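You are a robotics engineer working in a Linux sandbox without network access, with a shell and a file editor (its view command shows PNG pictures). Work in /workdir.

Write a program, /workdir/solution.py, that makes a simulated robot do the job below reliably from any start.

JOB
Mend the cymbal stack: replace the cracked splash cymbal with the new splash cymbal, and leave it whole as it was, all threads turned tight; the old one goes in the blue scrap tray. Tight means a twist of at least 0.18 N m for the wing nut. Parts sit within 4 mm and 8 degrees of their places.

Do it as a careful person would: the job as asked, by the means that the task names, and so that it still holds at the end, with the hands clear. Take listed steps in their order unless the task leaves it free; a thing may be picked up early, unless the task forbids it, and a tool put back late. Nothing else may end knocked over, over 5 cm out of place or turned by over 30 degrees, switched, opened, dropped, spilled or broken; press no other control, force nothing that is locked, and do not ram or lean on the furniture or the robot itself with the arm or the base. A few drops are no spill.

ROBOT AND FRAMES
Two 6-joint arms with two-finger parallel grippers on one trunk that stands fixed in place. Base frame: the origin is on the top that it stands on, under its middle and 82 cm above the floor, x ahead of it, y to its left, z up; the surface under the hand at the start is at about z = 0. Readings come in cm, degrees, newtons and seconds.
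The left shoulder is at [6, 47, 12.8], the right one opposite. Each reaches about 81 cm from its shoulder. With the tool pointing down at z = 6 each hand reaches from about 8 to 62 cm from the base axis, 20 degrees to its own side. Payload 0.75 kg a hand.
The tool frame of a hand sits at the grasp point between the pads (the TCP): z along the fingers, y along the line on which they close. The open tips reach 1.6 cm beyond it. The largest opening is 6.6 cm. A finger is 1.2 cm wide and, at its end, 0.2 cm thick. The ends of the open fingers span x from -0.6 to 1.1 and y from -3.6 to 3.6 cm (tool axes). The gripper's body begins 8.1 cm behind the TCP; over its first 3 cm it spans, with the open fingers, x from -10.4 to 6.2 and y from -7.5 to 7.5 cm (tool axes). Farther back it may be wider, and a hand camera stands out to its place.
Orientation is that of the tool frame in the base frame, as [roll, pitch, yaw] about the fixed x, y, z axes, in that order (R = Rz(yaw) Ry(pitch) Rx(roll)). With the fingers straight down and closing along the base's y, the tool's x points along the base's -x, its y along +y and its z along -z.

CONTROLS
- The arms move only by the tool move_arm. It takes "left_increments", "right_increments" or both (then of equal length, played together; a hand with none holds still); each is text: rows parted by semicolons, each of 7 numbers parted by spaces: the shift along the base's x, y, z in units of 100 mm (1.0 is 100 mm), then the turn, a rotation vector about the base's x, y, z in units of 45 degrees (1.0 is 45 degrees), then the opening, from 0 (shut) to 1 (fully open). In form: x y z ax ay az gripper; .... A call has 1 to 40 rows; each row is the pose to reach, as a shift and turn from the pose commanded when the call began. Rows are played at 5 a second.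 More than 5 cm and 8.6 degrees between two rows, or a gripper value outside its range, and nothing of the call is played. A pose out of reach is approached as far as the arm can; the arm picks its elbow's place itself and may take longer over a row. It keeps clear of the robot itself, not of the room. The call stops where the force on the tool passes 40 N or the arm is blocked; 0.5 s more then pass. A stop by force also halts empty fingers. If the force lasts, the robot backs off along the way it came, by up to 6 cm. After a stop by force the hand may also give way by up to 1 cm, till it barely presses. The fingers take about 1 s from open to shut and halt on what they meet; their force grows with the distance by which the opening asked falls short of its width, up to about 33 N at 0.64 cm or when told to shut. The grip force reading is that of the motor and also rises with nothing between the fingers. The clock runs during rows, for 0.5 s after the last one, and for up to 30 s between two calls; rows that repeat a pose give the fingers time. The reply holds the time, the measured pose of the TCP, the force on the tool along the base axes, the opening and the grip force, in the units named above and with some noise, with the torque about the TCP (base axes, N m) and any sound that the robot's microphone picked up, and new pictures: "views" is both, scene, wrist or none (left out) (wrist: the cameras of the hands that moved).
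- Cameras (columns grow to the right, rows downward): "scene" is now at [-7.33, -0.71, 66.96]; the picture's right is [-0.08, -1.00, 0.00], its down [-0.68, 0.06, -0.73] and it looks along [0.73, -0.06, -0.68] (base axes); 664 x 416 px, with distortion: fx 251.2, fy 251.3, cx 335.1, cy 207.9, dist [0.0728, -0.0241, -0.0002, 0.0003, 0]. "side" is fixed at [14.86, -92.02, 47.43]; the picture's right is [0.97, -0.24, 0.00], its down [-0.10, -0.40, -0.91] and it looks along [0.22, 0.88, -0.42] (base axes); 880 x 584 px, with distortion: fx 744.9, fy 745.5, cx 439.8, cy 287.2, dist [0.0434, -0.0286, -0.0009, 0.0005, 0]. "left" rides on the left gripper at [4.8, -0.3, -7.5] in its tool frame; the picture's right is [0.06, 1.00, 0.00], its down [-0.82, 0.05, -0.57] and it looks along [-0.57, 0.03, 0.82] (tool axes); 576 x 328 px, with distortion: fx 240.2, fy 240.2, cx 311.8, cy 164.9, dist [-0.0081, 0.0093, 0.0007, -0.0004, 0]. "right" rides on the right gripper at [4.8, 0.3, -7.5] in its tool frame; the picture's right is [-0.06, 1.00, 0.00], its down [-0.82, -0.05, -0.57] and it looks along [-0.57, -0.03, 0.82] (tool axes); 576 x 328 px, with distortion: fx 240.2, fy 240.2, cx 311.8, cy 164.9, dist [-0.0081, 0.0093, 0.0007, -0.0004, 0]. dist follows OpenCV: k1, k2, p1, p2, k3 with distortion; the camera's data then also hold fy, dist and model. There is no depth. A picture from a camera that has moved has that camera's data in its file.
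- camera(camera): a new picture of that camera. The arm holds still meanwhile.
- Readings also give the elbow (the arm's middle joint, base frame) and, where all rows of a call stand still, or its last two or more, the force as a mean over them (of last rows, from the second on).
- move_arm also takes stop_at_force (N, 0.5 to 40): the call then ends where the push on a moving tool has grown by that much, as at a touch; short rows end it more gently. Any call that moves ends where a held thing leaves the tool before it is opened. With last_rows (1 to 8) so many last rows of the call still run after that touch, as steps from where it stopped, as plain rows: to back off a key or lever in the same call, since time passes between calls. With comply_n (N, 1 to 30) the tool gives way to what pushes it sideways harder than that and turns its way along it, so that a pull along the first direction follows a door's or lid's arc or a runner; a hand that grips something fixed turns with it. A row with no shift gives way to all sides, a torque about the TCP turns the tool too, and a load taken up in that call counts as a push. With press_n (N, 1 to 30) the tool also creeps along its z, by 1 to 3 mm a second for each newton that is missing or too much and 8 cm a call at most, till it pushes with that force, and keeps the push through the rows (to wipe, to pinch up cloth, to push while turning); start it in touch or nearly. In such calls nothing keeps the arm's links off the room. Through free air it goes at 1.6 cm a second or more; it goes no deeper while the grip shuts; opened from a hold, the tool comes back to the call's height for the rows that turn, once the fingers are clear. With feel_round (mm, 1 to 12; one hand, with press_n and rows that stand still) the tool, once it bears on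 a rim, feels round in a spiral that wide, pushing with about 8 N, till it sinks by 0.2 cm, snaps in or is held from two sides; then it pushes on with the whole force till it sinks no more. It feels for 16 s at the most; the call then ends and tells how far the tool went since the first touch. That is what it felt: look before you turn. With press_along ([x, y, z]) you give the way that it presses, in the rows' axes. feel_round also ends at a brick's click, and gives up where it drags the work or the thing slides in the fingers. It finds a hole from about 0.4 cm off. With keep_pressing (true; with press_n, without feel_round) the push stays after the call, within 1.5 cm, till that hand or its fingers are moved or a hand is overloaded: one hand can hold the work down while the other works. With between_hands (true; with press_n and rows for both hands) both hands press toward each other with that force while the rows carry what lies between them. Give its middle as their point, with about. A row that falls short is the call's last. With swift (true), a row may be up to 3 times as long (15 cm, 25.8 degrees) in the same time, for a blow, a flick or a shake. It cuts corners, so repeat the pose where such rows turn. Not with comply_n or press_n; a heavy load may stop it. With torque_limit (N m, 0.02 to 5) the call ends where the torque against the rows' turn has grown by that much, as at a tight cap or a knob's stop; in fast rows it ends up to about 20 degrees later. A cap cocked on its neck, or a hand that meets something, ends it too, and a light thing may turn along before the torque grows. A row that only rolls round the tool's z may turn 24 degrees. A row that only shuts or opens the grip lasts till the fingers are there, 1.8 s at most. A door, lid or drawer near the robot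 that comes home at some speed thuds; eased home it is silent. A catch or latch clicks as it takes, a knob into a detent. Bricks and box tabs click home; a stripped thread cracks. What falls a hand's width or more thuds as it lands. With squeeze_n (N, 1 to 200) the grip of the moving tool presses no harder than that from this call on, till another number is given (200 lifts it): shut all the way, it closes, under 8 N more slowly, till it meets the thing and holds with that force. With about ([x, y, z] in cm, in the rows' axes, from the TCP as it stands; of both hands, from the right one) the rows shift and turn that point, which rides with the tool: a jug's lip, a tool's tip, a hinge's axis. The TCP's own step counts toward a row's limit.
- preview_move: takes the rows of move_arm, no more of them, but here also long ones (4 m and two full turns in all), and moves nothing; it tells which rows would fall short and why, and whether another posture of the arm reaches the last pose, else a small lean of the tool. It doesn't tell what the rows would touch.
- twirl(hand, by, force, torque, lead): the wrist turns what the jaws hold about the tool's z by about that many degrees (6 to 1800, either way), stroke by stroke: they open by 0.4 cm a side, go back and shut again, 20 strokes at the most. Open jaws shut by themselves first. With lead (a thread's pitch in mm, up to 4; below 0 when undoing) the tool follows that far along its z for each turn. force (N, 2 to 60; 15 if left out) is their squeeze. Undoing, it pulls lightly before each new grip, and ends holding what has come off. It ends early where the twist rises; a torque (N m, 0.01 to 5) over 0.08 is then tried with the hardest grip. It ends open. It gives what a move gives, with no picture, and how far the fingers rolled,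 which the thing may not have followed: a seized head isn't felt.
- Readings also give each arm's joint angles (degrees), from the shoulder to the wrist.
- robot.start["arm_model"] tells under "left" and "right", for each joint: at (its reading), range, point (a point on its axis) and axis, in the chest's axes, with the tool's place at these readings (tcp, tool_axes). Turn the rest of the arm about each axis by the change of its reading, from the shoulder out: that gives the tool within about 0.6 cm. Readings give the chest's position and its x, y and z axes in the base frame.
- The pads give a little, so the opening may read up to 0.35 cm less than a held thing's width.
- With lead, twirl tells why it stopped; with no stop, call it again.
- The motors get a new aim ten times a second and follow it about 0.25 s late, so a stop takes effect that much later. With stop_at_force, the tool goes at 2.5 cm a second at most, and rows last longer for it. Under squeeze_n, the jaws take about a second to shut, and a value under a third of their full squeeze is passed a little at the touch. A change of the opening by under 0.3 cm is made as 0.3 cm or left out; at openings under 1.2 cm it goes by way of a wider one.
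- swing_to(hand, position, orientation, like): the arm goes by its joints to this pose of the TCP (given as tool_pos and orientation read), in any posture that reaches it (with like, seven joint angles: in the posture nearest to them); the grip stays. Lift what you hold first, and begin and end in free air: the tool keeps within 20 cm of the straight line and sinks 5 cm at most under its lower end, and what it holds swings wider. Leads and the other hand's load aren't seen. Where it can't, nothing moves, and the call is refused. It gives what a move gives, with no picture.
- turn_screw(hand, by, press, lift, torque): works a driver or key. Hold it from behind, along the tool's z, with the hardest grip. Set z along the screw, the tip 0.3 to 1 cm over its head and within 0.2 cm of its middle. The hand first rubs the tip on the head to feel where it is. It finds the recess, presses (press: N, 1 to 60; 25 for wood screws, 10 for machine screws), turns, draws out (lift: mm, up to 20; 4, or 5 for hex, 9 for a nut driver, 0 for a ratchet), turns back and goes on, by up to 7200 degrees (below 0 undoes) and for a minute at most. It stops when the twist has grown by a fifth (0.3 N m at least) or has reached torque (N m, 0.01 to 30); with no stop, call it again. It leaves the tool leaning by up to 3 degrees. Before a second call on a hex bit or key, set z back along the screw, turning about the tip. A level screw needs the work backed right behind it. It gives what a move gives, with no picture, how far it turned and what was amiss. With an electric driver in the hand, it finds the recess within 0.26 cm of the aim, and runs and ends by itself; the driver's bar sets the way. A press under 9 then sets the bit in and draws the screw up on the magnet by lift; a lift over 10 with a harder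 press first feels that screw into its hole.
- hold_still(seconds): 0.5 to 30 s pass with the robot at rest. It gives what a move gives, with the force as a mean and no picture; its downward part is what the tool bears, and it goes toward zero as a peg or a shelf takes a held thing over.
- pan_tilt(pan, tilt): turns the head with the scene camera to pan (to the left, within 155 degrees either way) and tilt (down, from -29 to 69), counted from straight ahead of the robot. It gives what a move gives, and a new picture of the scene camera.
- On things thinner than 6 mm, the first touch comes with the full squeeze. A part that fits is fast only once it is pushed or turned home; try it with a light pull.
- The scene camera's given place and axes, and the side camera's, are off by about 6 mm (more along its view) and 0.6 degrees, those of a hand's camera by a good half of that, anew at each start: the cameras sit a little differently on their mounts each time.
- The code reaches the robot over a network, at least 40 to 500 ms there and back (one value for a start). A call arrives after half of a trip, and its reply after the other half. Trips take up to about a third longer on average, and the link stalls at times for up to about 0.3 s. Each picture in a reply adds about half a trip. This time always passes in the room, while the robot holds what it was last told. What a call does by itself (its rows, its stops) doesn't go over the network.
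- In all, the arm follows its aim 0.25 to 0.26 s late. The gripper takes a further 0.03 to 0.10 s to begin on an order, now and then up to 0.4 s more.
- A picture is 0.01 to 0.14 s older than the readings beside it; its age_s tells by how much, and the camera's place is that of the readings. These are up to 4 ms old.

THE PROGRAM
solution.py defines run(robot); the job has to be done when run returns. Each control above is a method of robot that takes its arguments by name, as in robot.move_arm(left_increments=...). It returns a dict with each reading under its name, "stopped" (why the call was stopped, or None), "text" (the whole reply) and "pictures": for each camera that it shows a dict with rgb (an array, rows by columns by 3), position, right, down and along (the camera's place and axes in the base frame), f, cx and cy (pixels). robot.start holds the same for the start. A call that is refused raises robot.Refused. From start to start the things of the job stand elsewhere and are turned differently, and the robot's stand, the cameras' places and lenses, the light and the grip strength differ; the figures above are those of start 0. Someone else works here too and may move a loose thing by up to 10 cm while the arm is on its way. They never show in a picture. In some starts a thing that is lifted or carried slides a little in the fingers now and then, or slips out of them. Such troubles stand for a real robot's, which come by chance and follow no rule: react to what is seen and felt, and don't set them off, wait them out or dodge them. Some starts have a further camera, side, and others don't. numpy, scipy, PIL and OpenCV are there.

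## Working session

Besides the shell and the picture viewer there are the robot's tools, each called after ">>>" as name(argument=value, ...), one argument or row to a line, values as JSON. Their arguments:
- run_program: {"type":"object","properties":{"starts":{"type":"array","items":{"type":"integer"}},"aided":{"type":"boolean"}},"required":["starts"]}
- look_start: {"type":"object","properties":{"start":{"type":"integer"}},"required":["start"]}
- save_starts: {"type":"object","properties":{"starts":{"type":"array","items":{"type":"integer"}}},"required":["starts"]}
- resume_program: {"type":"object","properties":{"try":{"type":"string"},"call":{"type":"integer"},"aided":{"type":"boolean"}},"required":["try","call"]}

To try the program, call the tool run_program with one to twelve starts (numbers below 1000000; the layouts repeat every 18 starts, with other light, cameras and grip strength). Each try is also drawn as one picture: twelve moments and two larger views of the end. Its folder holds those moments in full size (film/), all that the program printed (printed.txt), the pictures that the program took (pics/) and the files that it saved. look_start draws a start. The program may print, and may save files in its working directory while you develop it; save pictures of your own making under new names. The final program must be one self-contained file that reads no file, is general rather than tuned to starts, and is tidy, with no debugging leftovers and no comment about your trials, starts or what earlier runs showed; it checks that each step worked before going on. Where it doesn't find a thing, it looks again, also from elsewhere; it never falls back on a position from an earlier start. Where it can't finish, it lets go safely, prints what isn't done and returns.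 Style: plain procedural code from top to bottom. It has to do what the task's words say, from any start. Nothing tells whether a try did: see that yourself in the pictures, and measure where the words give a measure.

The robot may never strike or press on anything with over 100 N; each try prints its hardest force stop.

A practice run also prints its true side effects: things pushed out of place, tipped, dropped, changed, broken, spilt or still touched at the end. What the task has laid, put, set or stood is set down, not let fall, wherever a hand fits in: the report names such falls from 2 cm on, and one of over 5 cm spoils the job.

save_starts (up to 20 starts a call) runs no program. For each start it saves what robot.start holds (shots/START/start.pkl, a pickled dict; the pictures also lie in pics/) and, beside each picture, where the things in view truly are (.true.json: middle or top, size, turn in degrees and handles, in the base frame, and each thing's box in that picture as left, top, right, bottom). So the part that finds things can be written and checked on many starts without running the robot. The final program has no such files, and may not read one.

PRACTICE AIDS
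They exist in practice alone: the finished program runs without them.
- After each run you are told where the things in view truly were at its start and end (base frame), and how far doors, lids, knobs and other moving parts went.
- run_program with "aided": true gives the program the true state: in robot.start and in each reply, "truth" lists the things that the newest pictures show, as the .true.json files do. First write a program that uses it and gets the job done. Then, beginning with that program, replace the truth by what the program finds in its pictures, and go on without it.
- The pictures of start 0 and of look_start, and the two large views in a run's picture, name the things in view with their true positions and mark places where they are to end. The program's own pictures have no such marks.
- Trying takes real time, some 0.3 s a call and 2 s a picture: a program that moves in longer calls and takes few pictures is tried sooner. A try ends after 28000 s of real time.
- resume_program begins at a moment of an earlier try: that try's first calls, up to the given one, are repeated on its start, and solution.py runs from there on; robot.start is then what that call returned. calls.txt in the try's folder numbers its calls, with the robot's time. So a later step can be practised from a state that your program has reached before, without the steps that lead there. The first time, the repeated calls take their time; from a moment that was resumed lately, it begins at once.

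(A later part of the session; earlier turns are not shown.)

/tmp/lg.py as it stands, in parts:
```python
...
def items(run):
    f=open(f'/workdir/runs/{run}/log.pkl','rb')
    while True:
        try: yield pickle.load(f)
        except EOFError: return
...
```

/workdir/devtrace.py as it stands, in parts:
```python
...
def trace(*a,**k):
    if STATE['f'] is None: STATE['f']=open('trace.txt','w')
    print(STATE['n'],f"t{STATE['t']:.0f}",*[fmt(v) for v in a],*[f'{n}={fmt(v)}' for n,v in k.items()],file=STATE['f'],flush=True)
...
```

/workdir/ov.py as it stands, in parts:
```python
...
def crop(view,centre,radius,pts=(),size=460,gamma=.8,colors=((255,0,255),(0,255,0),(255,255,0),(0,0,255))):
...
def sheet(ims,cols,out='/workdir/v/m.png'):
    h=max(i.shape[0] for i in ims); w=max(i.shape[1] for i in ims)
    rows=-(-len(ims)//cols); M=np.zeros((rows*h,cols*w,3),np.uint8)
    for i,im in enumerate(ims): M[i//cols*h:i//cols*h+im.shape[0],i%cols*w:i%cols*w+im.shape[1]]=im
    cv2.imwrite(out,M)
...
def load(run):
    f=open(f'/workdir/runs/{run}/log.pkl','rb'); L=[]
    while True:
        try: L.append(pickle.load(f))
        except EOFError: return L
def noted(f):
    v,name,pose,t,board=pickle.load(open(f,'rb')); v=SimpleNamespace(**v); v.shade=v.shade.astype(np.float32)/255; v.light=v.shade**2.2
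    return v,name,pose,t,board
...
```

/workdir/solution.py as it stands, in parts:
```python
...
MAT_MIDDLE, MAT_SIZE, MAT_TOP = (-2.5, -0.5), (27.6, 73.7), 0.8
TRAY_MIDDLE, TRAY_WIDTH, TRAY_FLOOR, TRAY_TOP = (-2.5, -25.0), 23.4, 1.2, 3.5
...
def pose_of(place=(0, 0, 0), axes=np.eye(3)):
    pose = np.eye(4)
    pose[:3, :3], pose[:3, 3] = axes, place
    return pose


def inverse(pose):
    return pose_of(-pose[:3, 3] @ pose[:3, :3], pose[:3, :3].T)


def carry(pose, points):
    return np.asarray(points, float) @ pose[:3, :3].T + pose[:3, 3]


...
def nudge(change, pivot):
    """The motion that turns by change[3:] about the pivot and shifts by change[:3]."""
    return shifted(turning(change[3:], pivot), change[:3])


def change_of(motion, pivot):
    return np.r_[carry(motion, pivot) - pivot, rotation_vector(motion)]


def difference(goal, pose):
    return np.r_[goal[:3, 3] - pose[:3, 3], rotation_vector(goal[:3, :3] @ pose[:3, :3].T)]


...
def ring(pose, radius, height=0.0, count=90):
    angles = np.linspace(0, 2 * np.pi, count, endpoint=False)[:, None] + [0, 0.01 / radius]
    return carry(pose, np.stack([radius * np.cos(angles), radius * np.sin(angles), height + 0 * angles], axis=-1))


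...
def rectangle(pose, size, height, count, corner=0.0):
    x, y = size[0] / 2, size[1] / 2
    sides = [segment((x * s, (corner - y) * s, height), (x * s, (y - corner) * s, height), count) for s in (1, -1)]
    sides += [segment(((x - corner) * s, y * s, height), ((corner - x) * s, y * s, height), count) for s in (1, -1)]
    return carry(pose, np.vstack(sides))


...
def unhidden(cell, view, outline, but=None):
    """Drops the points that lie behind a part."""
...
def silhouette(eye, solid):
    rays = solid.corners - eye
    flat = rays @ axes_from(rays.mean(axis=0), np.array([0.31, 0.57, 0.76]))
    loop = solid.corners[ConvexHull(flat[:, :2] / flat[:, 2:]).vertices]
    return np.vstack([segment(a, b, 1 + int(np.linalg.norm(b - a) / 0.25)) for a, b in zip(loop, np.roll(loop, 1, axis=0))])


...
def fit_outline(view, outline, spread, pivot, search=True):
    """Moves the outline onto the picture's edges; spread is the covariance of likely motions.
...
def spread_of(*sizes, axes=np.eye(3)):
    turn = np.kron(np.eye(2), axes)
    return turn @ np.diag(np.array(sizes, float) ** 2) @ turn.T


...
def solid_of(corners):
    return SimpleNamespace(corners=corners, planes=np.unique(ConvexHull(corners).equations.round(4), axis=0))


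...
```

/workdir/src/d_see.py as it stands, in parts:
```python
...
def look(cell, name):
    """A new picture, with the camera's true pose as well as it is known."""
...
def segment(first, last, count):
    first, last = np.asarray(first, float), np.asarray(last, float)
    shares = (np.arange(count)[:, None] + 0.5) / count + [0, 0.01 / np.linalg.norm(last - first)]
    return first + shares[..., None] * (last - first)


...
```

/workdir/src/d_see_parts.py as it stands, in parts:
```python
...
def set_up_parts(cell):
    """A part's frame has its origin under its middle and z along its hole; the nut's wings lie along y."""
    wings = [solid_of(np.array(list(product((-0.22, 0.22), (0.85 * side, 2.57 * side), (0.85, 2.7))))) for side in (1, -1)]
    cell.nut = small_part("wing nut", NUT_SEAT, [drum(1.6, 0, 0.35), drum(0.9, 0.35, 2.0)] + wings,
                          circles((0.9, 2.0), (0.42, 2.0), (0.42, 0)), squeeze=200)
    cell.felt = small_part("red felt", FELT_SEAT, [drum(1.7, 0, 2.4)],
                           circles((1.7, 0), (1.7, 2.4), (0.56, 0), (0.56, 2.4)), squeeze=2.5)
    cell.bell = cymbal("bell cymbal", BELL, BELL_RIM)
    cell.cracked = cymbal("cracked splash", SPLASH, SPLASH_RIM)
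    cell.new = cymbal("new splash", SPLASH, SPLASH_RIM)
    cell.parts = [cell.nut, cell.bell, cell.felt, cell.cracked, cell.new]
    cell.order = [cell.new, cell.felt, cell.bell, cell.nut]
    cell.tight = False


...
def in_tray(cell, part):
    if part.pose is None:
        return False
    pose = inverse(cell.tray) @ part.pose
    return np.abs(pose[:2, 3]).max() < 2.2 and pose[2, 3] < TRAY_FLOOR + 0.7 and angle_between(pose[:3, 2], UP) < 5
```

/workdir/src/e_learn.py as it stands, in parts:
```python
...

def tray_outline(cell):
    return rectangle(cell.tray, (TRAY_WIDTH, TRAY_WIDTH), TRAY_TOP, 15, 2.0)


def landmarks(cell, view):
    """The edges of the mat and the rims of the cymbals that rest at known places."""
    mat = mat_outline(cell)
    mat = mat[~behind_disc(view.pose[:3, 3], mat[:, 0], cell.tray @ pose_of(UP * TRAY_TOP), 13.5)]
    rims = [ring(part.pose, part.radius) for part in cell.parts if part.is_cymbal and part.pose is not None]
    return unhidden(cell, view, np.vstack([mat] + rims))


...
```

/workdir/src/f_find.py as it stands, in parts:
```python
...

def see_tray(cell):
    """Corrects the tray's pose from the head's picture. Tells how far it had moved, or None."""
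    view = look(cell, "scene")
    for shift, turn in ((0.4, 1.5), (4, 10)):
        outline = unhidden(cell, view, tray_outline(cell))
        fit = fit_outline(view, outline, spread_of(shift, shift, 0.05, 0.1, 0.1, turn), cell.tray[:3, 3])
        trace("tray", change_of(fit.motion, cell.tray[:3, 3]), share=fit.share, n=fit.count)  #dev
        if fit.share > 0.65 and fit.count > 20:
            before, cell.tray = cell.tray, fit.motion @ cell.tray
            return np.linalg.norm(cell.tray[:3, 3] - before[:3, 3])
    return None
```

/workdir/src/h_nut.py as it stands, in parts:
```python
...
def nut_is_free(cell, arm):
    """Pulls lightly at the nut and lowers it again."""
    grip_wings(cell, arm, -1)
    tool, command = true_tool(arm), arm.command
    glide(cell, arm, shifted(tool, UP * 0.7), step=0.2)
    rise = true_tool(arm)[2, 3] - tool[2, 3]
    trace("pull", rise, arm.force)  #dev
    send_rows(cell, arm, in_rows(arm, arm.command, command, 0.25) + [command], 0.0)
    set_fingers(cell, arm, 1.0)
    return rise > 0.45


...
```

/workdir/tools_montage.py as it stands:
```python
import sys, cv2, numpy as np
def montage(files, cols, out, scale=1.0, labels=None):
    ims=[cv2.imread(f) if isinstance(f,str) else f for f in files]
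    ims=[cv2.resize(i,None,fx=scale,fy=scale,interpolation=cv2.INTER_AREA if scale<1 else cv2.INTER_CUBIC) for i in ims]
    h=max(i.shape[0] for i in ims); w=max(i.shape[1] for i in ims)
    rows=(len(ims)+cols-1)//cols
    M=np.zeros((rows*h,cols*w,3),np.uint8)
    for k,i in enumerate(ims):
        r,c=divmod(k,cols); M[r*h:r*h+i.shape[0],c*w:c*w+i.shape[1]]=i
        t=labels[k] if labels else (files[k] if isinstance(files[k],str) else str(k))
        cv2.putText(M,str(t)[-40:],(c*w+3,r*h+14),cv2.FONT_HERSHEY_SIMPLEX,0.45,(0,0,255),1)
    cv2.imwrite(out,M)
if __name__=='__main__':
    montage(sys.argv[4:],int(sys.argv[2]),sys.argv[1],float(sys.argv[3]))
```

View /workdir/v/m.png

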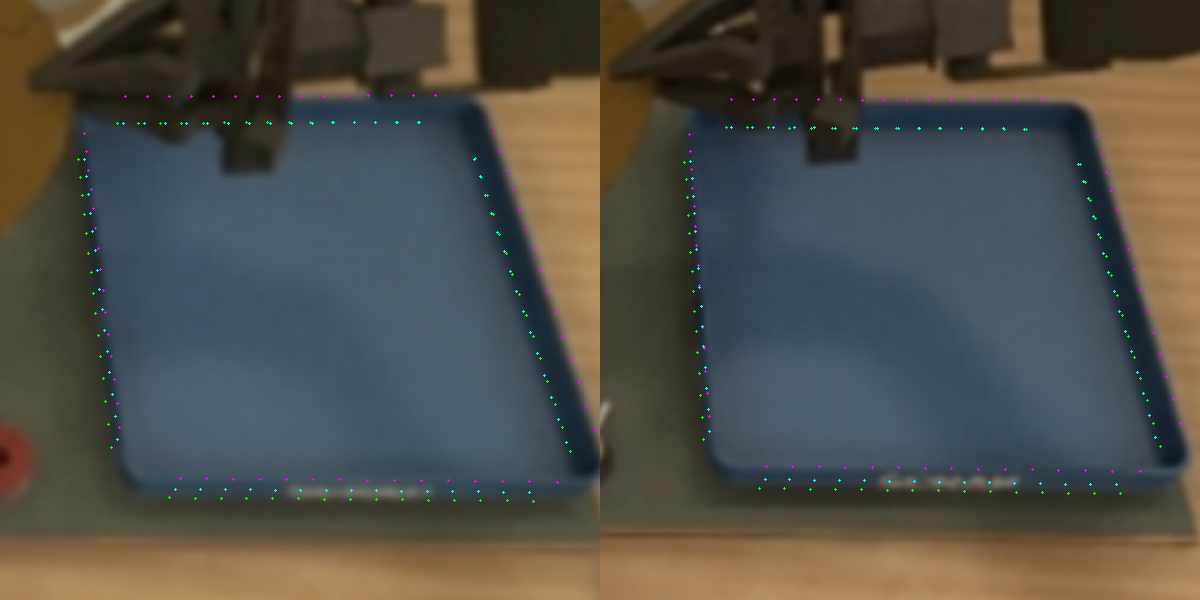

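```bash
cd /workdir && python - <<'E'
def sub(f,a,b,n=1):
    s=open(f).read(); assert a in s,(f,a); open(f,'w').write(s.replace(a,b) if n==0 else s.replace(a,b,n))
sub('src/e_learn.py','''    return rectangle(cell.tray, (TRAY_WIDTH, TRAY_WIDTH), TRAY_TOP, 15, 2.0)''','''    """The tray's rim and the foot of its walls, which shows from inside or from outside."""
    return np.vstack([rectangle(cell.tray, (TRAY_WIDTH, TRAY_WIDTH), height, 15, 2.0) for height in (TRAY_TOP, MAT_TOP)])''')
sub('src/d_see_parts.py','.max() < 2.2 and','.max() < 5 and')
sub('src/h_nut.py','rise > 0.45','rise > 0.3')
E
./mk; python - <<'E'
from ov import *
import solution
for run in ('056_start1','056_start2','056_start3','056_start4','056_start10','056_start14'):
    fs=sorted(glob.glob(f'runs/{run}/c_[0-9]*.pkl'),key=lambda f:int(f.split('/c_')[1].split('_')[0]))
    cell=SimpleNamespace(**pickle.load(open(fs[5],'rb'))[1])
    for f in sorted(glob.glob(f'runs/{run}/n_*_held.pkl')):
        v,name,pose,t,board=noted(f)
        if name!='cracked splash': continue
        v.light=v.shade**2.2
        cell.cracked.pose=pose
        for a in cell.arms.values(): a.held=None
        for W,H in ((23.4,3.5),(23.2,3.4)):
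          solution.TRAY_WIDTH,solution.TRAY_TOP=W,H
          o=unhidden(cell,v,tray_outline(cell)); out=[]
          for shift,turn in ((.4,1.5),(4,10)):
            fit=fit_outline(v,o,spread_of(shift,shift,.05,.1,.1,turn),cell.tray[:3,3])
            out+=[change_of(fit.motion,cell.tray[:3,3])[[0,1,5]],round(float(fit.share),2),fit.count,round(float(fit.miss),2)]
          print(run,W,*out)
E
```

```text
056_start1 23.4 [-1.09 -0.05  0.21] 0.7 70 0.51 [-2.26 -0.06  0.12] 0.79 83 0.48
056_start1 23.2 [-1.19 -0.07  0.08] 0.71 72 0.49 [-1.22 -0.07  0.05] 0.7 71 0.49
056_start1 23.4 [-1.1   0.03  0.16] 0.77 65 0.44 [-1.12  0.03  0.13] 0.77 65 0.45
056_start1 23.2 [ 0.13  0.13 -0.11] 0.84 69 0.42 [ 0.13  0.13 -0.08] 0.84 69 0.42
056_start2 23.4 [-0.86 -0.06  0.16] 0.66 59 0.51 [-0.88 -0.06  0.16] 0.69 61 0.52
056_start2 23.2 [-0.94 -0.17 -0.33] 0.51 46 0.71 [-0.95 -0.16  0.14] 0.56 50 0.7
056_start2 23.4 [ 0.11 -0.03 -0.37] 0.66 52 0.53 [-0.62 -0.32 -2.8 ] 0.51 40 0.65
056_start2 23.2 [ 0.05  0.06 -1.  ] 0.67 52 0.56 [ 0.04  0.03 -1.07] 0.55 43 0.63
056_start3 23.4 [-1.08 -0.01  0.23] 0.68 69 0.43 [-1.1  -0.01  0.22] 0.68 69 0.43
056_start3 23.2 [-1.17  0.06  0.17] 0.58 59 0.55 [-1.18  0.06  0.18] 0.57 58 0.55
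056_start3 23.4 [-1.09  0.01  0.23] 0.73 61 0.46 [-1.1   0.02  0.25] 0.73 61 0.46
056_start3 23.2 [-1.15  0.1   0.22] 0.7 58 0.51 [-1.18 -0.26  0.3 ] 0.59 49 0.51
056_start4 23.4 [ 0.14 -0.07  0.09] 0.56 49 0.52 [-0.86 -0.08 -0.02] 0.62 55 0.53
056_start4 23.2 [-0.91 -0.12  0.15] 0.53 47 0.67 [-1.   -0.14  0.27] 0.66 59 0.66
056_start4 23.4 [ 0.14 -0.04 -0.02] 0.65 51 0.46 [ 0.15 -0.05 -0.01] 0.65 51 0.46
056_start4 23.2 [ 0.06 -0.29 -0.11] 0.65 50 0.57 [ 0.06 -0.32 -0.23] 0.68 52 0.56
056_start10 23.4 [-0.14 -0.    0.43] 0.54 49 0.54 [-1.15 -0.01  0.37] 0.68 63 0.47
056_start10 23.2 [-0.17  0.09  0.58] 0.58 52 0.64 [-1.26  0.07  0.55] 0.65 60 0.59
056_start10 23.4 [-0.68 -0.3  -2.54] 0.48 37 0.69 [-0.71 -0.38 -3.01] 0.51 39 0.65
056_start10 23.2 [ 0.06  0.12 -0.44] 0.7 54 0.53 [-0.78 -0.34 -2.92] 0.45 35 0.69
056_start14 23.4 [-0.97 -0.1   0.01] 0.64 59 0.45 [-0.98 -0.1  -0.01] 0.65 60 0.45
056_start14 23.2 [-1.05 -0.23 -0.02] 0.67 62 0.51 [-1.06 -0.23 -0.03] 0.66 61 0.52
056_start14 23.4 [ 0.18 -0.08 -0.16] 0.62 48 0.54 [ 0.19 -0.07 -0.1 ] 0.62 48 0.53
056_start14 23.2 [ 0.11 -0.24 -0.05] 0.73 56 0.45 [ 0.11 -0.24 -0.05] 0.71 55 0.45
```

```bash
cd /workdir && cat > /tmp/t.py <<'E'
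from ov import *
import solution, copy
def blue_view(v):
    v=copy.copy(v); r,g,b=np.moveaxis(v.shade,-1,0)
    m=np.clip(.4+(b-r)/(b+r+.05),0.05,1).astype(np.float32); v.shade=np.dstack([m]*3); v.light=v.shade; return v
ims=[]
for run in ('056_start1','056_start2','056_start3','056_start4','056_start10','056_start14'):
    fs=sorted(glob.glob(f'runs/{run}/c_[0-9]*.pkl'),key=lambda f:int(f.split('/c_')[1].split('_')[0]))
    cell=SimpleNamespace(**pickle.load(open(fs[5],'rb'))[1])
    for f in sorted(glob.glob(f'runs/{run}/n_*_held.pkl')):
        v,name,pose,t,board=noted(f)
        if name!='cracked splash': continue
        v=blue_view(v)
        cell.cracked.pose=pose
        for a in cell.arms.values(): a.held=None
        for W,H,Wb in ((23.4,3.5,23.4),(23.4,3.5,22.8)):
          def rounded(W,z): return np.vstack([ring(pose_of((x*(W/2-1.2),y*(W/2-1.2),0)),1.2,z,12)[:,0] for x in (-1,1) for y in (-1,1)])
          solid=solid_of(np.vstack([rounded(W,H),rounded(Wb,.8)]))
          o=carry(cell.tray,silhouette(carry(inverse(cell.tray),v.pose[:3,3]),solid))[::3]
          o=unhidden(cell,v,o); out=[]
          for shift,turn in ((.4,1.5),(4,10)):
            fit=fit_outline(v,o,spread_of(shift,shift,.05,.1,.1,turn),cell.tray[:3,3])
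            out+=[change_of(fit.motion,cell.tray[:3,3])[[0,1,5]],round(float(fit.share),2),fit.count,round(float(fit.miss),2)]
          print(run,Wb,*out)
        ims.append(crop(v,cell.tray[:3,3],17,[o],330))
sheet(ims,4)
E
PYTHONPATH=/workdir python /tmp/t.py
```

```text
Traceback (most recent call last):
  File "/tmp/t.py", line 1, in <module>
    from ov import *
  File "/workdir/ov.py", line 1, in <module>
    import sys,pickle,glob,numpy as np,cv2
ModuleNotFoundError: No module named 'cv2'
```

View /workdir/v/m.png

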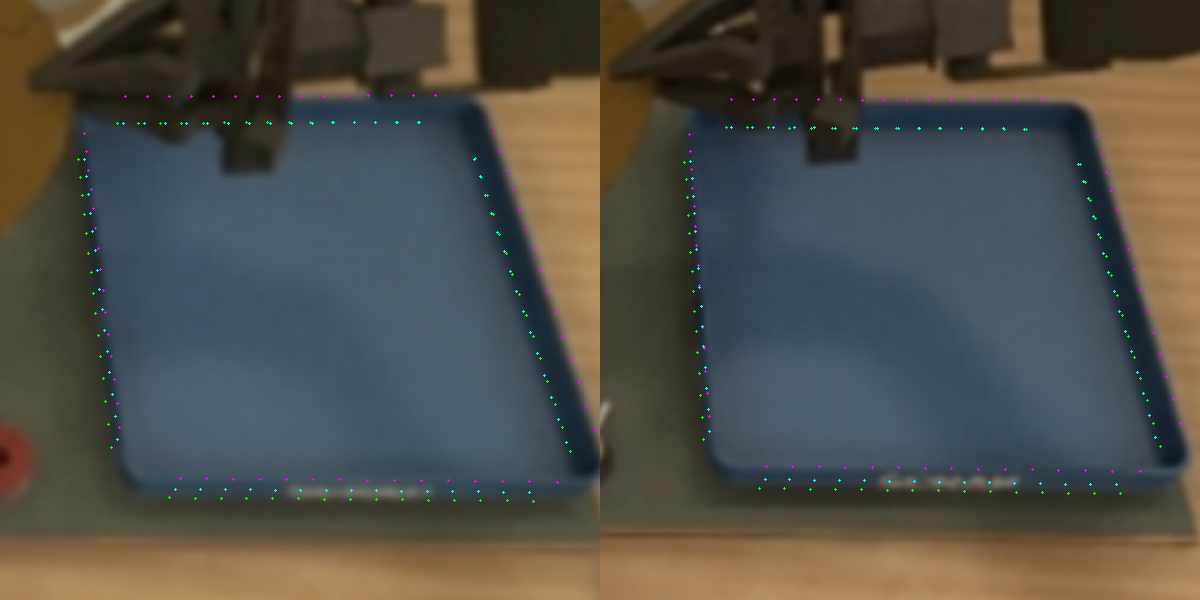

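```bash
cd /workdir && python - < /tmp/t.py
```

```text
056_start1 23.4 [-1.88  0.15 -0.03] 0.86 95 0.42 [-1.92  0.14  0.04] 0.9 99 0.41
056_start1 22.8 [-2.18  0.25  0.21] 0.85 93 0.32 [-2.22  0.25  0.25] 0.85 94 0.33
056_start1 23.4 [ 0.17 -0.02 -0.01] 0.69 66 0.48 [ 0.18 -0.01 -0.01] 0.69 66 0.48
056_start1 22.8 [-0.15  0.13 -0.14] 0.88 83 0.41 [-0.15  0.13 -0.15] 0.86 81 0.41
056_start2 23.4 [ 0.24 -0.17  0.08] 0.63 57 0.54 [ 0.25 -0.17  0.07] 0.62 56 0.54
056_start2 22.8 [-0.07  0.15 -0.02] 0.89 81 0.36 [-2.51  0.15 -0.33] 0.83 80 0.4
056_start2 23.4 [ 0.23 -0.2   0.2 ] 0.7 64 0.49 [ 0.24 -0.2   0.22] 0.72 66 0.49
056_start2 22.8 [-0.11  0.11 -0.01] 0.89 80 0.35 [-0.12  0.11 -0.04] 0.89 80 0.36
056_start3 23.4 [ 0.12 -0.28  0.19] 0.64 63 0.54 [ 0.13 -0.28  0.19] 0.64 63 0.54
056_start3 22.8 [-0.22  0.13 -0.3 ] 0.85 84 0.53 [-2.34  0.21  0.72] 0.71 80 0.53
056_start3 23.4 [ 0.1  -0.3   0.22] 0.67 64 0.51 [ 0.13 -0.31  0.13] 0.65 62 0.5
056_start3 22.8 [-0.22  0.01  0.03] 0.7 65 0.49 [-0.22  0.01  0.04] 0.69 64 0.49
056_start4 23.4 [ 0.04 -0.14  0.4 ] 0.63 58 0.51 [ 0.04 -0.14  0.4 ] 0.63 58 0.5
056_start4 22.8 [-0.25  0.2   0.14] 0.91 84 0.35 [-0.25  0.21  0.12] 0.91 84 0.35
056_start4 23.4 [ 0.03 -0.19  0.28] 0.72 66 0.43 [ 0.04 -0.19  0.28] 0.71 65 0.43
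056_start4 22.8 [-0.28  0.12  0.19] 0.89 80 0.33 [-0.27  0.12  0.14] 0.9 81 0.32
056_start10 23.4 [ 0.13 -0.23  0.12] 0.59 54 0.51 [ 0.14 -0.24  0.11] 0.6 55 0.5
056_start10 22.8 [-0.2   0.11 -0.22] 0.87 79 0.51 [-0.22  0.18 -0.37] 0.87 79 0.51
056_start10 23.4 [ 0.1  -0.25  0.04] 0.73 66 0.42 [ 0.1  -0.26  0.08] 0.71 65 0.43
056_start10 22.8 [-0.22  0.05 -0.07] 0.81 72 0.39 [-0.22  0.04 -0.06] 0.81 72 0.39
056_start14 23.4 [ 0.1  -0.08 -0.13] 0.66 63 0.5 [ 0.1  -0.08 -0.13] 0.67 64 0.49
056_start14 22.8 [-0.21  0.21 -0.02] 0.93 88 0.24 [-0.21  0.21 -0.03] 0.93 88 0.24
056_start14 23.4 [ 0.09 -0.09 -0.1 ] 0.72 67 0.44 [ 0.09 -0.09 -0.09] 0.72 67 0.44
056_start14 22.8 [-0.22  0.19 -0.06] 0.93 85 0.28 [-0.22  0.19 -0.08] 0.93 85 0.28
```

View /workdir/v/m.png

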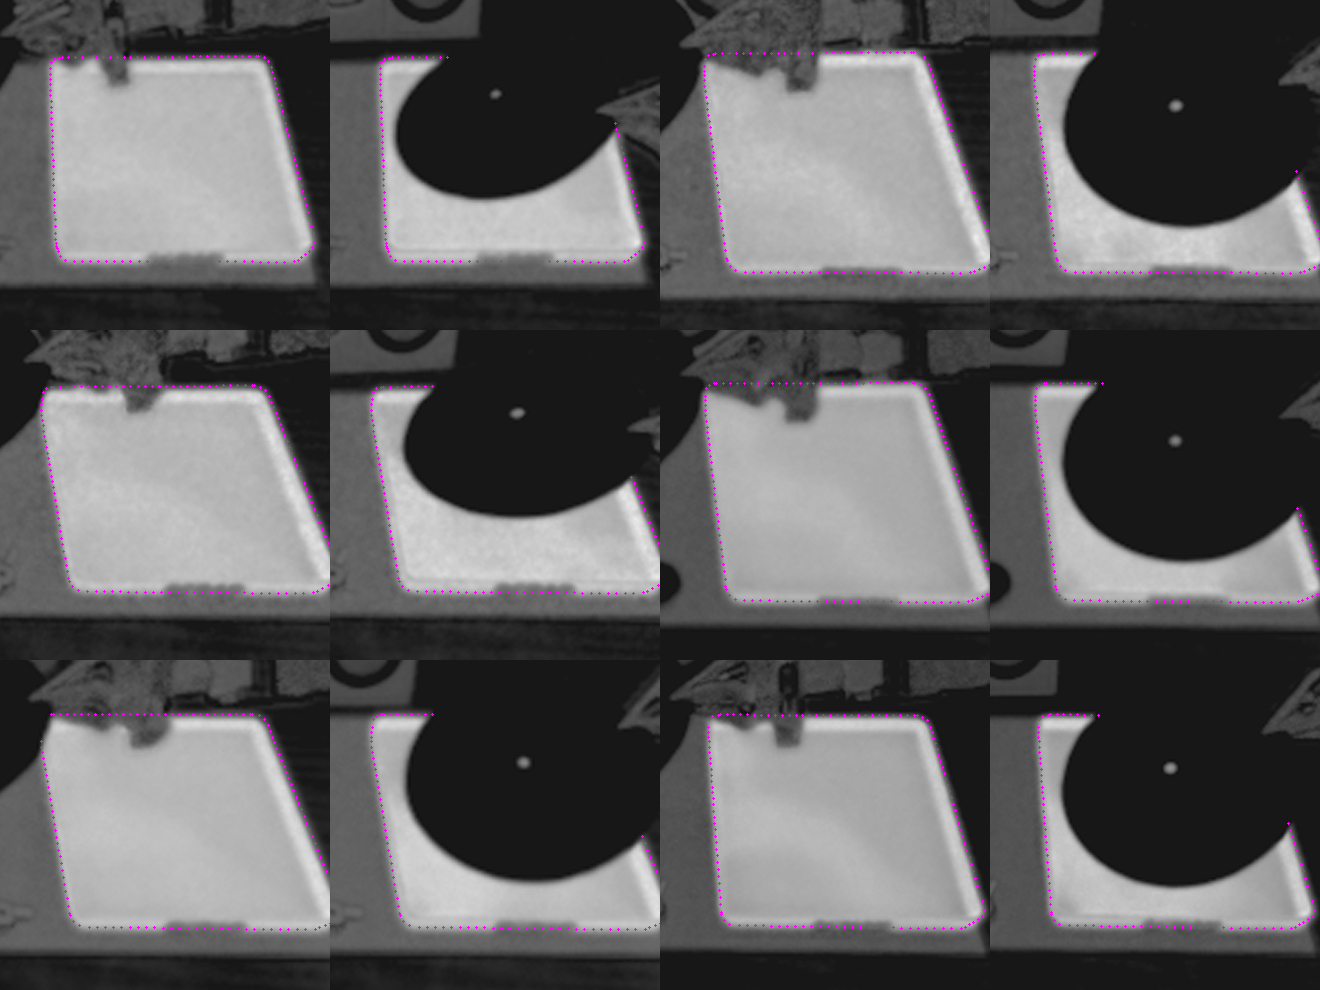

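```bash
cd /workdir && python - <<'E'
def sub(f,a,b,n=1):
    s=open(f).read(); assert a in s,(f,a); open(f,'w').write(s.replace(a,b) if n==0 else s.replace(a,b,n))
s=open('src/e_learn.py').read(); a=s.index('def tray_outline'); b=s.index('def landmarks'); open('src/e_learn.py','w').write(s[:a]+s[b:])
s=open('src/f_find.py').read(); a=s.index('def see_tray')
open('src/f_find.py','w').write(s[:a]+'''def see_tray(cell):
    """Corrects the tray's pose from its blue patch in the head's picture. Tells how far it had moved, or None."""
    view = look(cell, "scene")
    red, green, blue = np.moveaxis(view.shade, -1, 0)
    view.shade = view.light = np.dstack([4 * np.clip((blue - red) / (blue + red + 0.05), 0.05, 0.25)] * 3)
    corners = [rectangle(np.eye(4), (TRAY_WIDTH - 0.2,) * 2, height, 15)[:, 0] for height in (TRAY_TOP, MAT_TOP + 0.3)]
    outline = carry(cell.tray, silhouette(carry(inverse(cell.tray), view.pose[:3, 3]), solid_of(np.vstack(corners))))
    for shift, turn in ((0.4, 1.5), (4, 10)):
        fit = fit_outline(view, unhidden(cell, view, outline[::2]), spread_of(shift, shift, 0.05, 0.1, 0.1, turn), cell.tray[:3, 3])
        trace("tray", change_of(fit.motion, cell.tray[:3, 3]), share=fit.share, n=fit.count)  #dev
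        if fit.share > 0.6 and fit.count > 40:
            before, cell.tray = cell.tray, fit.motion @ cell.tray
            return np.linalg.norm(cell.tray[:3, 3] - before[:3, 3])
    return None
''')
E
grep -n "corner" src/d_see.py; ./mk; cat > /tmp/t.py <<'E'
from ov import *
import solution, copy
solution.trace=lambda *a,**k: print('   ',*a,{x:round(float(y),2) for x,y in k.items()},end='')
for run in ('056_start1','056_start2','056_start3','056_start4','056_start10','056_start14'):
    fs=sorted(glob.glob(f'runs/{run}/c_[0-9]*.pkl'),key=lambda f:int(f.split('/c_')[1].split('_')[0]))
    cell=SimpleNamespace(**pickle.load(open(fs[5],'rb'))[1]); T=cell.tray
    for f in sorted(glob.glob(f'runs/{run}/n_*_held.pkl')):
        v,name,pose,t,board=noted(f)
        if name!='cracked splash': continue
        cell.cracked.pose=pose
        for a in cell.arms.values(): a.held=None
        solution.look=lambda c,n: copy.copy(v)
        for d in ((0,0,0,0,0,0),(6,-5,0,0,0,12)):
            cell.tray=nudge(np.array(d,float),T[:3,3])@T
            see_tray(cell); print('  ->',difference(cell.tray,T)[[0,1,5]])
E
python - < /tmp/t.py | cut -c1-200
```

```text
105:def rectangle(pose, size, height, count, corner=0.0):
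107:    sides = [segment((x * s, (corner - y) * s, height), (x * s, (y - corner) * s, height), count) for s in (1, -1)]
108:    sides += [segment(((x - corner) * s, y * s, height), ((corner - x) * s, y * s, height), count) for s in (1, -1)]
143:    rays = solid.corners - eye
145:    loop = solid.corners[ConvexHull(flat[:, :2] / flat[:, 2:]).vertices]
    tray [ 0.08  0.14 -0.06  0.04  0.    0.07] {'share': 0.87, 'n': 122.0}  -> [0.08 0.14 0.07]
    tray [ 0.05  0.01  0.   -0.    0.    0.05] {'share': 0.01, 'n': 1.0}    tray [ -5.92   5.13  -0.06   0.04   0.   -11.92] {'share': 0.87, 'n': 123.0}  -> [0.08 0.13 0.08]
    tray [ 0.07 -0.01 -0.04 -0.    0.01  0.12] {'share': 0.67, 'n': 92.0}  -> [ 0.07 -0.01  0.12]
    tray [ 1.61 -0.07  0.02  0.01  0.01 -3.45] {'share': 0.12, 'n': 17.0}    tray [ -5.94   5.06  -0.03  -0.     0.01 -11.92] {'share': 0.52, 'n': 78.0}  -> [ 6. -5. 12.]
    tray [ 0.15 -0.05 -0.06  0.07 -0.01  0.06] {'share': 0.85, 'n': 114.0}  -> [ 0.15 -0.05  0.06]
    tray [ 0.01  0.01  0.   -0.   -0.    0.05] {'share': 0.02, 'n': 2.0}    tray [ -5.85   4.94  -0.06   0.07  -0.01 -11.92] {'share': 0.85, 'n': 114.0}  -> [ 0.15 -0.06  0.08]
    tray [ 0.13 -0.13 -0.04 -0.    0.01  0.04] {'share': 0.75, 'n': 101.0}  -> [ 0.13 -0.13  0.04]
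    tray [ 0.28  0.25  0.   -0.    0.    0.24] {'share': 0.08, 'n': 11.0}    tray [ -5.87   4.87  -0.04   0.     0.01 -11.94] {'share': 0.48, 'n': 68.0}  -> [ 6. -5. 12.]
    tray [ 0.04 -0.14 -0.05  0.07 -0.   -0.07] {'share': 0.56, 'n': 83.0}    tray [ 0.04 -0.14 -0.05  0.07 -0.   -0.07] {'share': 0.56, 'n': 83.0}  -> [0. 0. 0.]
    tray [-0.13 -0.06 -0.    0.   -0.   -0.33] {'share': 0.02, 'n': 3.0}    tray [ -5.96   4.86  -0.05   0.07  -0.   -12.06] {'share': 0.56, 'n': 83.0}  -> [ 6. -5. 12.]
    tray [ 0.01 -0.17 -0.03  0.02  0.   -0.08] {'share': 0.64, 'n': 88.0}  -> [ 0.01 -0.17 -0.08]
    tray [ 2.54  0.46  0.02 -0.    0.02 -0.81] {'share': 0.13, 'n': 20.0}    tray [ -5.98   4.84  -0.04   0.02   0.   -12.04] {'share': 0.4, 'n': 66.0}  -> [ 6. -5. 12.]
    tray [ 0.11 -0.13 -0.04  0.04 -0.01  0.23] {'share': 0.6, 'n': 80.0}  -> [ 0.11 -0.13  0.23]
    tray [-0.   -0.01  0.   -0.    0.    0.19] {'share': 0.02, 'n': 2.0}    tray [ -5.88   4.87  -0.04   0.04  -0.01 -11.76] {'share': 0.59, 'n': 79.0}  -> [ 6. -5. 12.]
    tray [ 0.07 -0.2  -0.03 -0.01  0.    0.25] {'share': 0.63, 'n': 85.0}  -> [ 0.07 -0.2   0.25]
    tray [ 0.11 -0.07  0.    0.    0.   -0.84] {'share': 0.09, 'n': 11.0}    tray [ -5.72   4.99  -0.01   0.01  -0.   -13.52] {'share': 0.39, 'n': 53.0}  -> [ 6. -5. 12.]
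    tray [ 0.01 -0.1  -0.04  0.06 -0.01  0.02] {'share': 0.59, 'n': 79.0}    tray [ 0.01 -0.1  -0.04  0.06 -0.01  0.01] {'share': 0.59, 'n': 79.0}  -> [0. 0. 0.]
    tray [-0.12 -0.03 -0.    0.   -0.   -0.1 ] {'share': 0.03, 'n': 3.0}    tray [ -5.99   4.9   -0.04   0.06  -0.01 -11.99] {'share': 0.57, 'n': 80.0}  -> [ 6. -5. 12.]
    tray [-0.03 -0.16 -0.03  0.    0.    0.07] {'share': 0.73, 'n': 96.0}  -> [-0.03 -0.16  0.07]
    tray [-0.15  0.18 -0.   -0.    0.    0.41] {'share': 0.13, 'n': 18.0}    tray [ -6.03   4.84  -0.03   0.01   0.01 -11.9 ] {'share': 0.42, 'n': 63.0}  -> [ 6. -5. 12.]
    tray [ 0.19 -0.06 -0.05  0.05 -0.   -0.13] {'share': 0.61, 'n': 85.0}  -> [ 0.19 -0.06 -0.13]
    tray [-0.12 -0.02 -0.    0.   -0.   -0.1 ] {'share': 0.02, 'n': 2.0}    tray [ -5.81   4.94  -0.05   0.05  -0.   -12.14] {'share': 0.61, 'n': 85.0}  -> [ 0.19 -0.06 -0.14]
    tray [ 0.18 -0.13 -0.03  0.01  0.01 -0.11] {'share': 0.66, 'n': 88.0}  -> [ 0.18 -0.13 -0.11]
    tray [-0.1   0.59 -0.   -0.    0.    0.97] {'share': 0.05, 'n': 7.0}    tray [ -5.74   5.    -0.02   0.    -0.   -12.88] {'share': 0.39, 'n': 53.0}  -> [ 6. -5. 12.]
```

```bash
cd /workdir && python - <<'E'
s=open('src/f_find.py').read(); a=s.index('def see_tray')
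open('src/f_find.py','w').write(s[:a]+'''def see_tray(cell):
    """Corrects the tray's pose from its blue patch in the head's picture. Tells how far it had moved, or None."""
    view = look(cell, "scene")
    red, green, blue = np.moveaxis(view.shade, -1, 0)
    view.shade = view.light = np.dstack([4 * np.clip((blue - red) / (blue + red + 0.05), 0.05, 0.25)] * 3)
    box = solid_of(np.array(list(product(*[(-TRAY_WIDTH / 2, TRAY_WIDTH / 2)] * 2, (MAT_TOP + 0.2, TRAY_TOP)))))
    pose = cell.tray
    for shift, turn in ((4, 10), (0.6, 2)):
        outline = unhidden(cell, view, carry(pose, silhouette(carry(inverse(pose), view.pose[:3, 3]), box))[::2])
        fit = fit_outline(view, outline, spread_of(shift, shift, 0.01, 0.01, 0.01, turn), pose[:3, 3])
        pose = fit.motion @ pose
    trace("tray", difference(pose, cell.tray), share=fit.share, n=fit.count)  #dev
    if fit.share < 0.4 or fit.count < 40:
        return None
    before, cell.tray = cell.tray, pose
    return np.linalg.norm(pose[:3, 3] - before[:3, 3])
''')
s=open('src/d_see.py').read()
s=s.replace('def rectangle(pose, size, height, count, corner=0.0):','def rectangle(pose, size, height, count):')
s=s.replace('segment((x * s, (corner - y) * s, height), (x * s, (y - corner) * s, height), count)','segment((x * s, -y * s, height), (x * s, y * s, height), count)')
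s=s.replace('segment(((x - corner) * s, y * s, height), ((corner - x) * s, y * s, height), count)','segment((x * s, y * s, height), (-x * s, y * s, height), count)')
open('src/d_see.py','w').write(s)
E
./mk; python - < /tmp/t.py | cut -c1-200 | sed 's/.*{//'
```

```text
'share': 0.53, 'n': 76.0}  -> [0.22 0.37 0.19]
'share': 0.53, 'n': 76.0}  -> [0.22 0.37 0.19]
'share': 0.56, 'n': 80.0}  -> [ 0.21 -0.12  0.17]
'share': 0.56, 'n': 79.0}  -> [ 0.21 -0.12  0.17]
'share': 0.52, 'n': 71.0}  -> [0.29 0.25 0.22]
'share': 0.52, 'n': 71.0}  -> [0.29 0.25 0.23]
'share': 0.53, 'n': 73.0}  -> [ 0.26 -0.26  0.1 ]
'share': 0.53, 'n': 73.0}  -> [ 0.26 -0.25  0.07]
'share': 0.54, 'n': 77.0}  -> [0.18 0.36 0.3 ]
'share': 0.54, 'n': 77.0}  -> [0.18 0.36 0.3 ]
'share': 0.54, 'n': 77.0}  -> [ 0.14 -0.32 -0.1 ]
'share': 0.53, 'n': 77.0}  -> [ 0.14 -0.32 -0.1 ]
'share': 0.53, 'n': 72.0}  -> [0.23 0.42 0.32]
'share': 0.53, 'n': 72.0}  -> [0.23 0.42 0.32]
'share': 0.54, 'n': 75.0}  -> [ 0.19 -0.34  0.24]
'share': 0.54, 'n': 75.0}  -> [ 0.19 -0.34  0.21]
'share': 0.56, 'n': 76.0}  -> [0.14 0.39 0.17]
'share': 0.56, 'n': 76.0}  -> [0.14 0.39 0.17]
'share': 0.56, 'n': 77.0}  -> [ 0.1  -0.31  0.06]
'share': 0.56, 'n': 77.0}  -> [ 0.1  -0.31  0.06]
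'share': 0.52, 'n': 74.0}  -> [0.34 0.29 0.09]
'share': 0.51, 'n': 73.0}  -> [0.34 0.29 0.09]
'share': 0.53, 'n': 73.0}  -> [ 0.32 -0.25 -0.07]
'share': 0.53, 'n': 73.0}  -> [ 0.32 -0.25 -0.08]
```

```bash
cd /workdir && sed -i 's|product(\*\[(-TRAY_WIDTH / 2, TRAY_WIDTH / 2)\] \* 2, (MAT_TOP + 0.2, TRAY_TOP))|product(*[(0.25 - TRAY_WIDTH / 2, TRAY_WIDTH / 2 - 0.25)] * 2, (MAT_TOP, TRAY_TOP))|' src/f_find.py && ./mk; python - < /tmp/t.py | cut -c1-200 | sed 's/.*{//' | awk 'NR%2'
```

```text
'share': 0.88, 'n': 125.0}  -> [0.08 0.17 0.23]
'share': 0.75, 'n': 104.0}  -> [0.06 0.12 0.2 ]
'share': 0.85, 'n': 116.0}  -> [0.11 0.   0.13]
'share': 0.81, 'n': 108.0}  -> [ 0.09 -0.04  0.09]
'share': 0.78, 'n': 116.0}  -> [0.04 0.   0.06]
'share': 0.71, 'n': 100.0}  -> [ 0.01 -0.09 -0.17]
'share': 0.81, 'n': 110.0}  -> [0.06 0.08 0.26]
'share': 0.67, 'n': 90.0}  -> [ 0.01 -0.11  0.18]
'share': 0.84, 'n': 114.0}  -> [-0.02  0.07  0.09]
'share': 0.8, 'n': 106.0}  -> [-0.05 -0.09 -0.08]
'share': 0.85, 'n': 119.0}  -> [0.18 0.04 0.  ]
'share': 0.72, 'n': 97.0}  -> [ 0.16 -0.01 -0.08]
```

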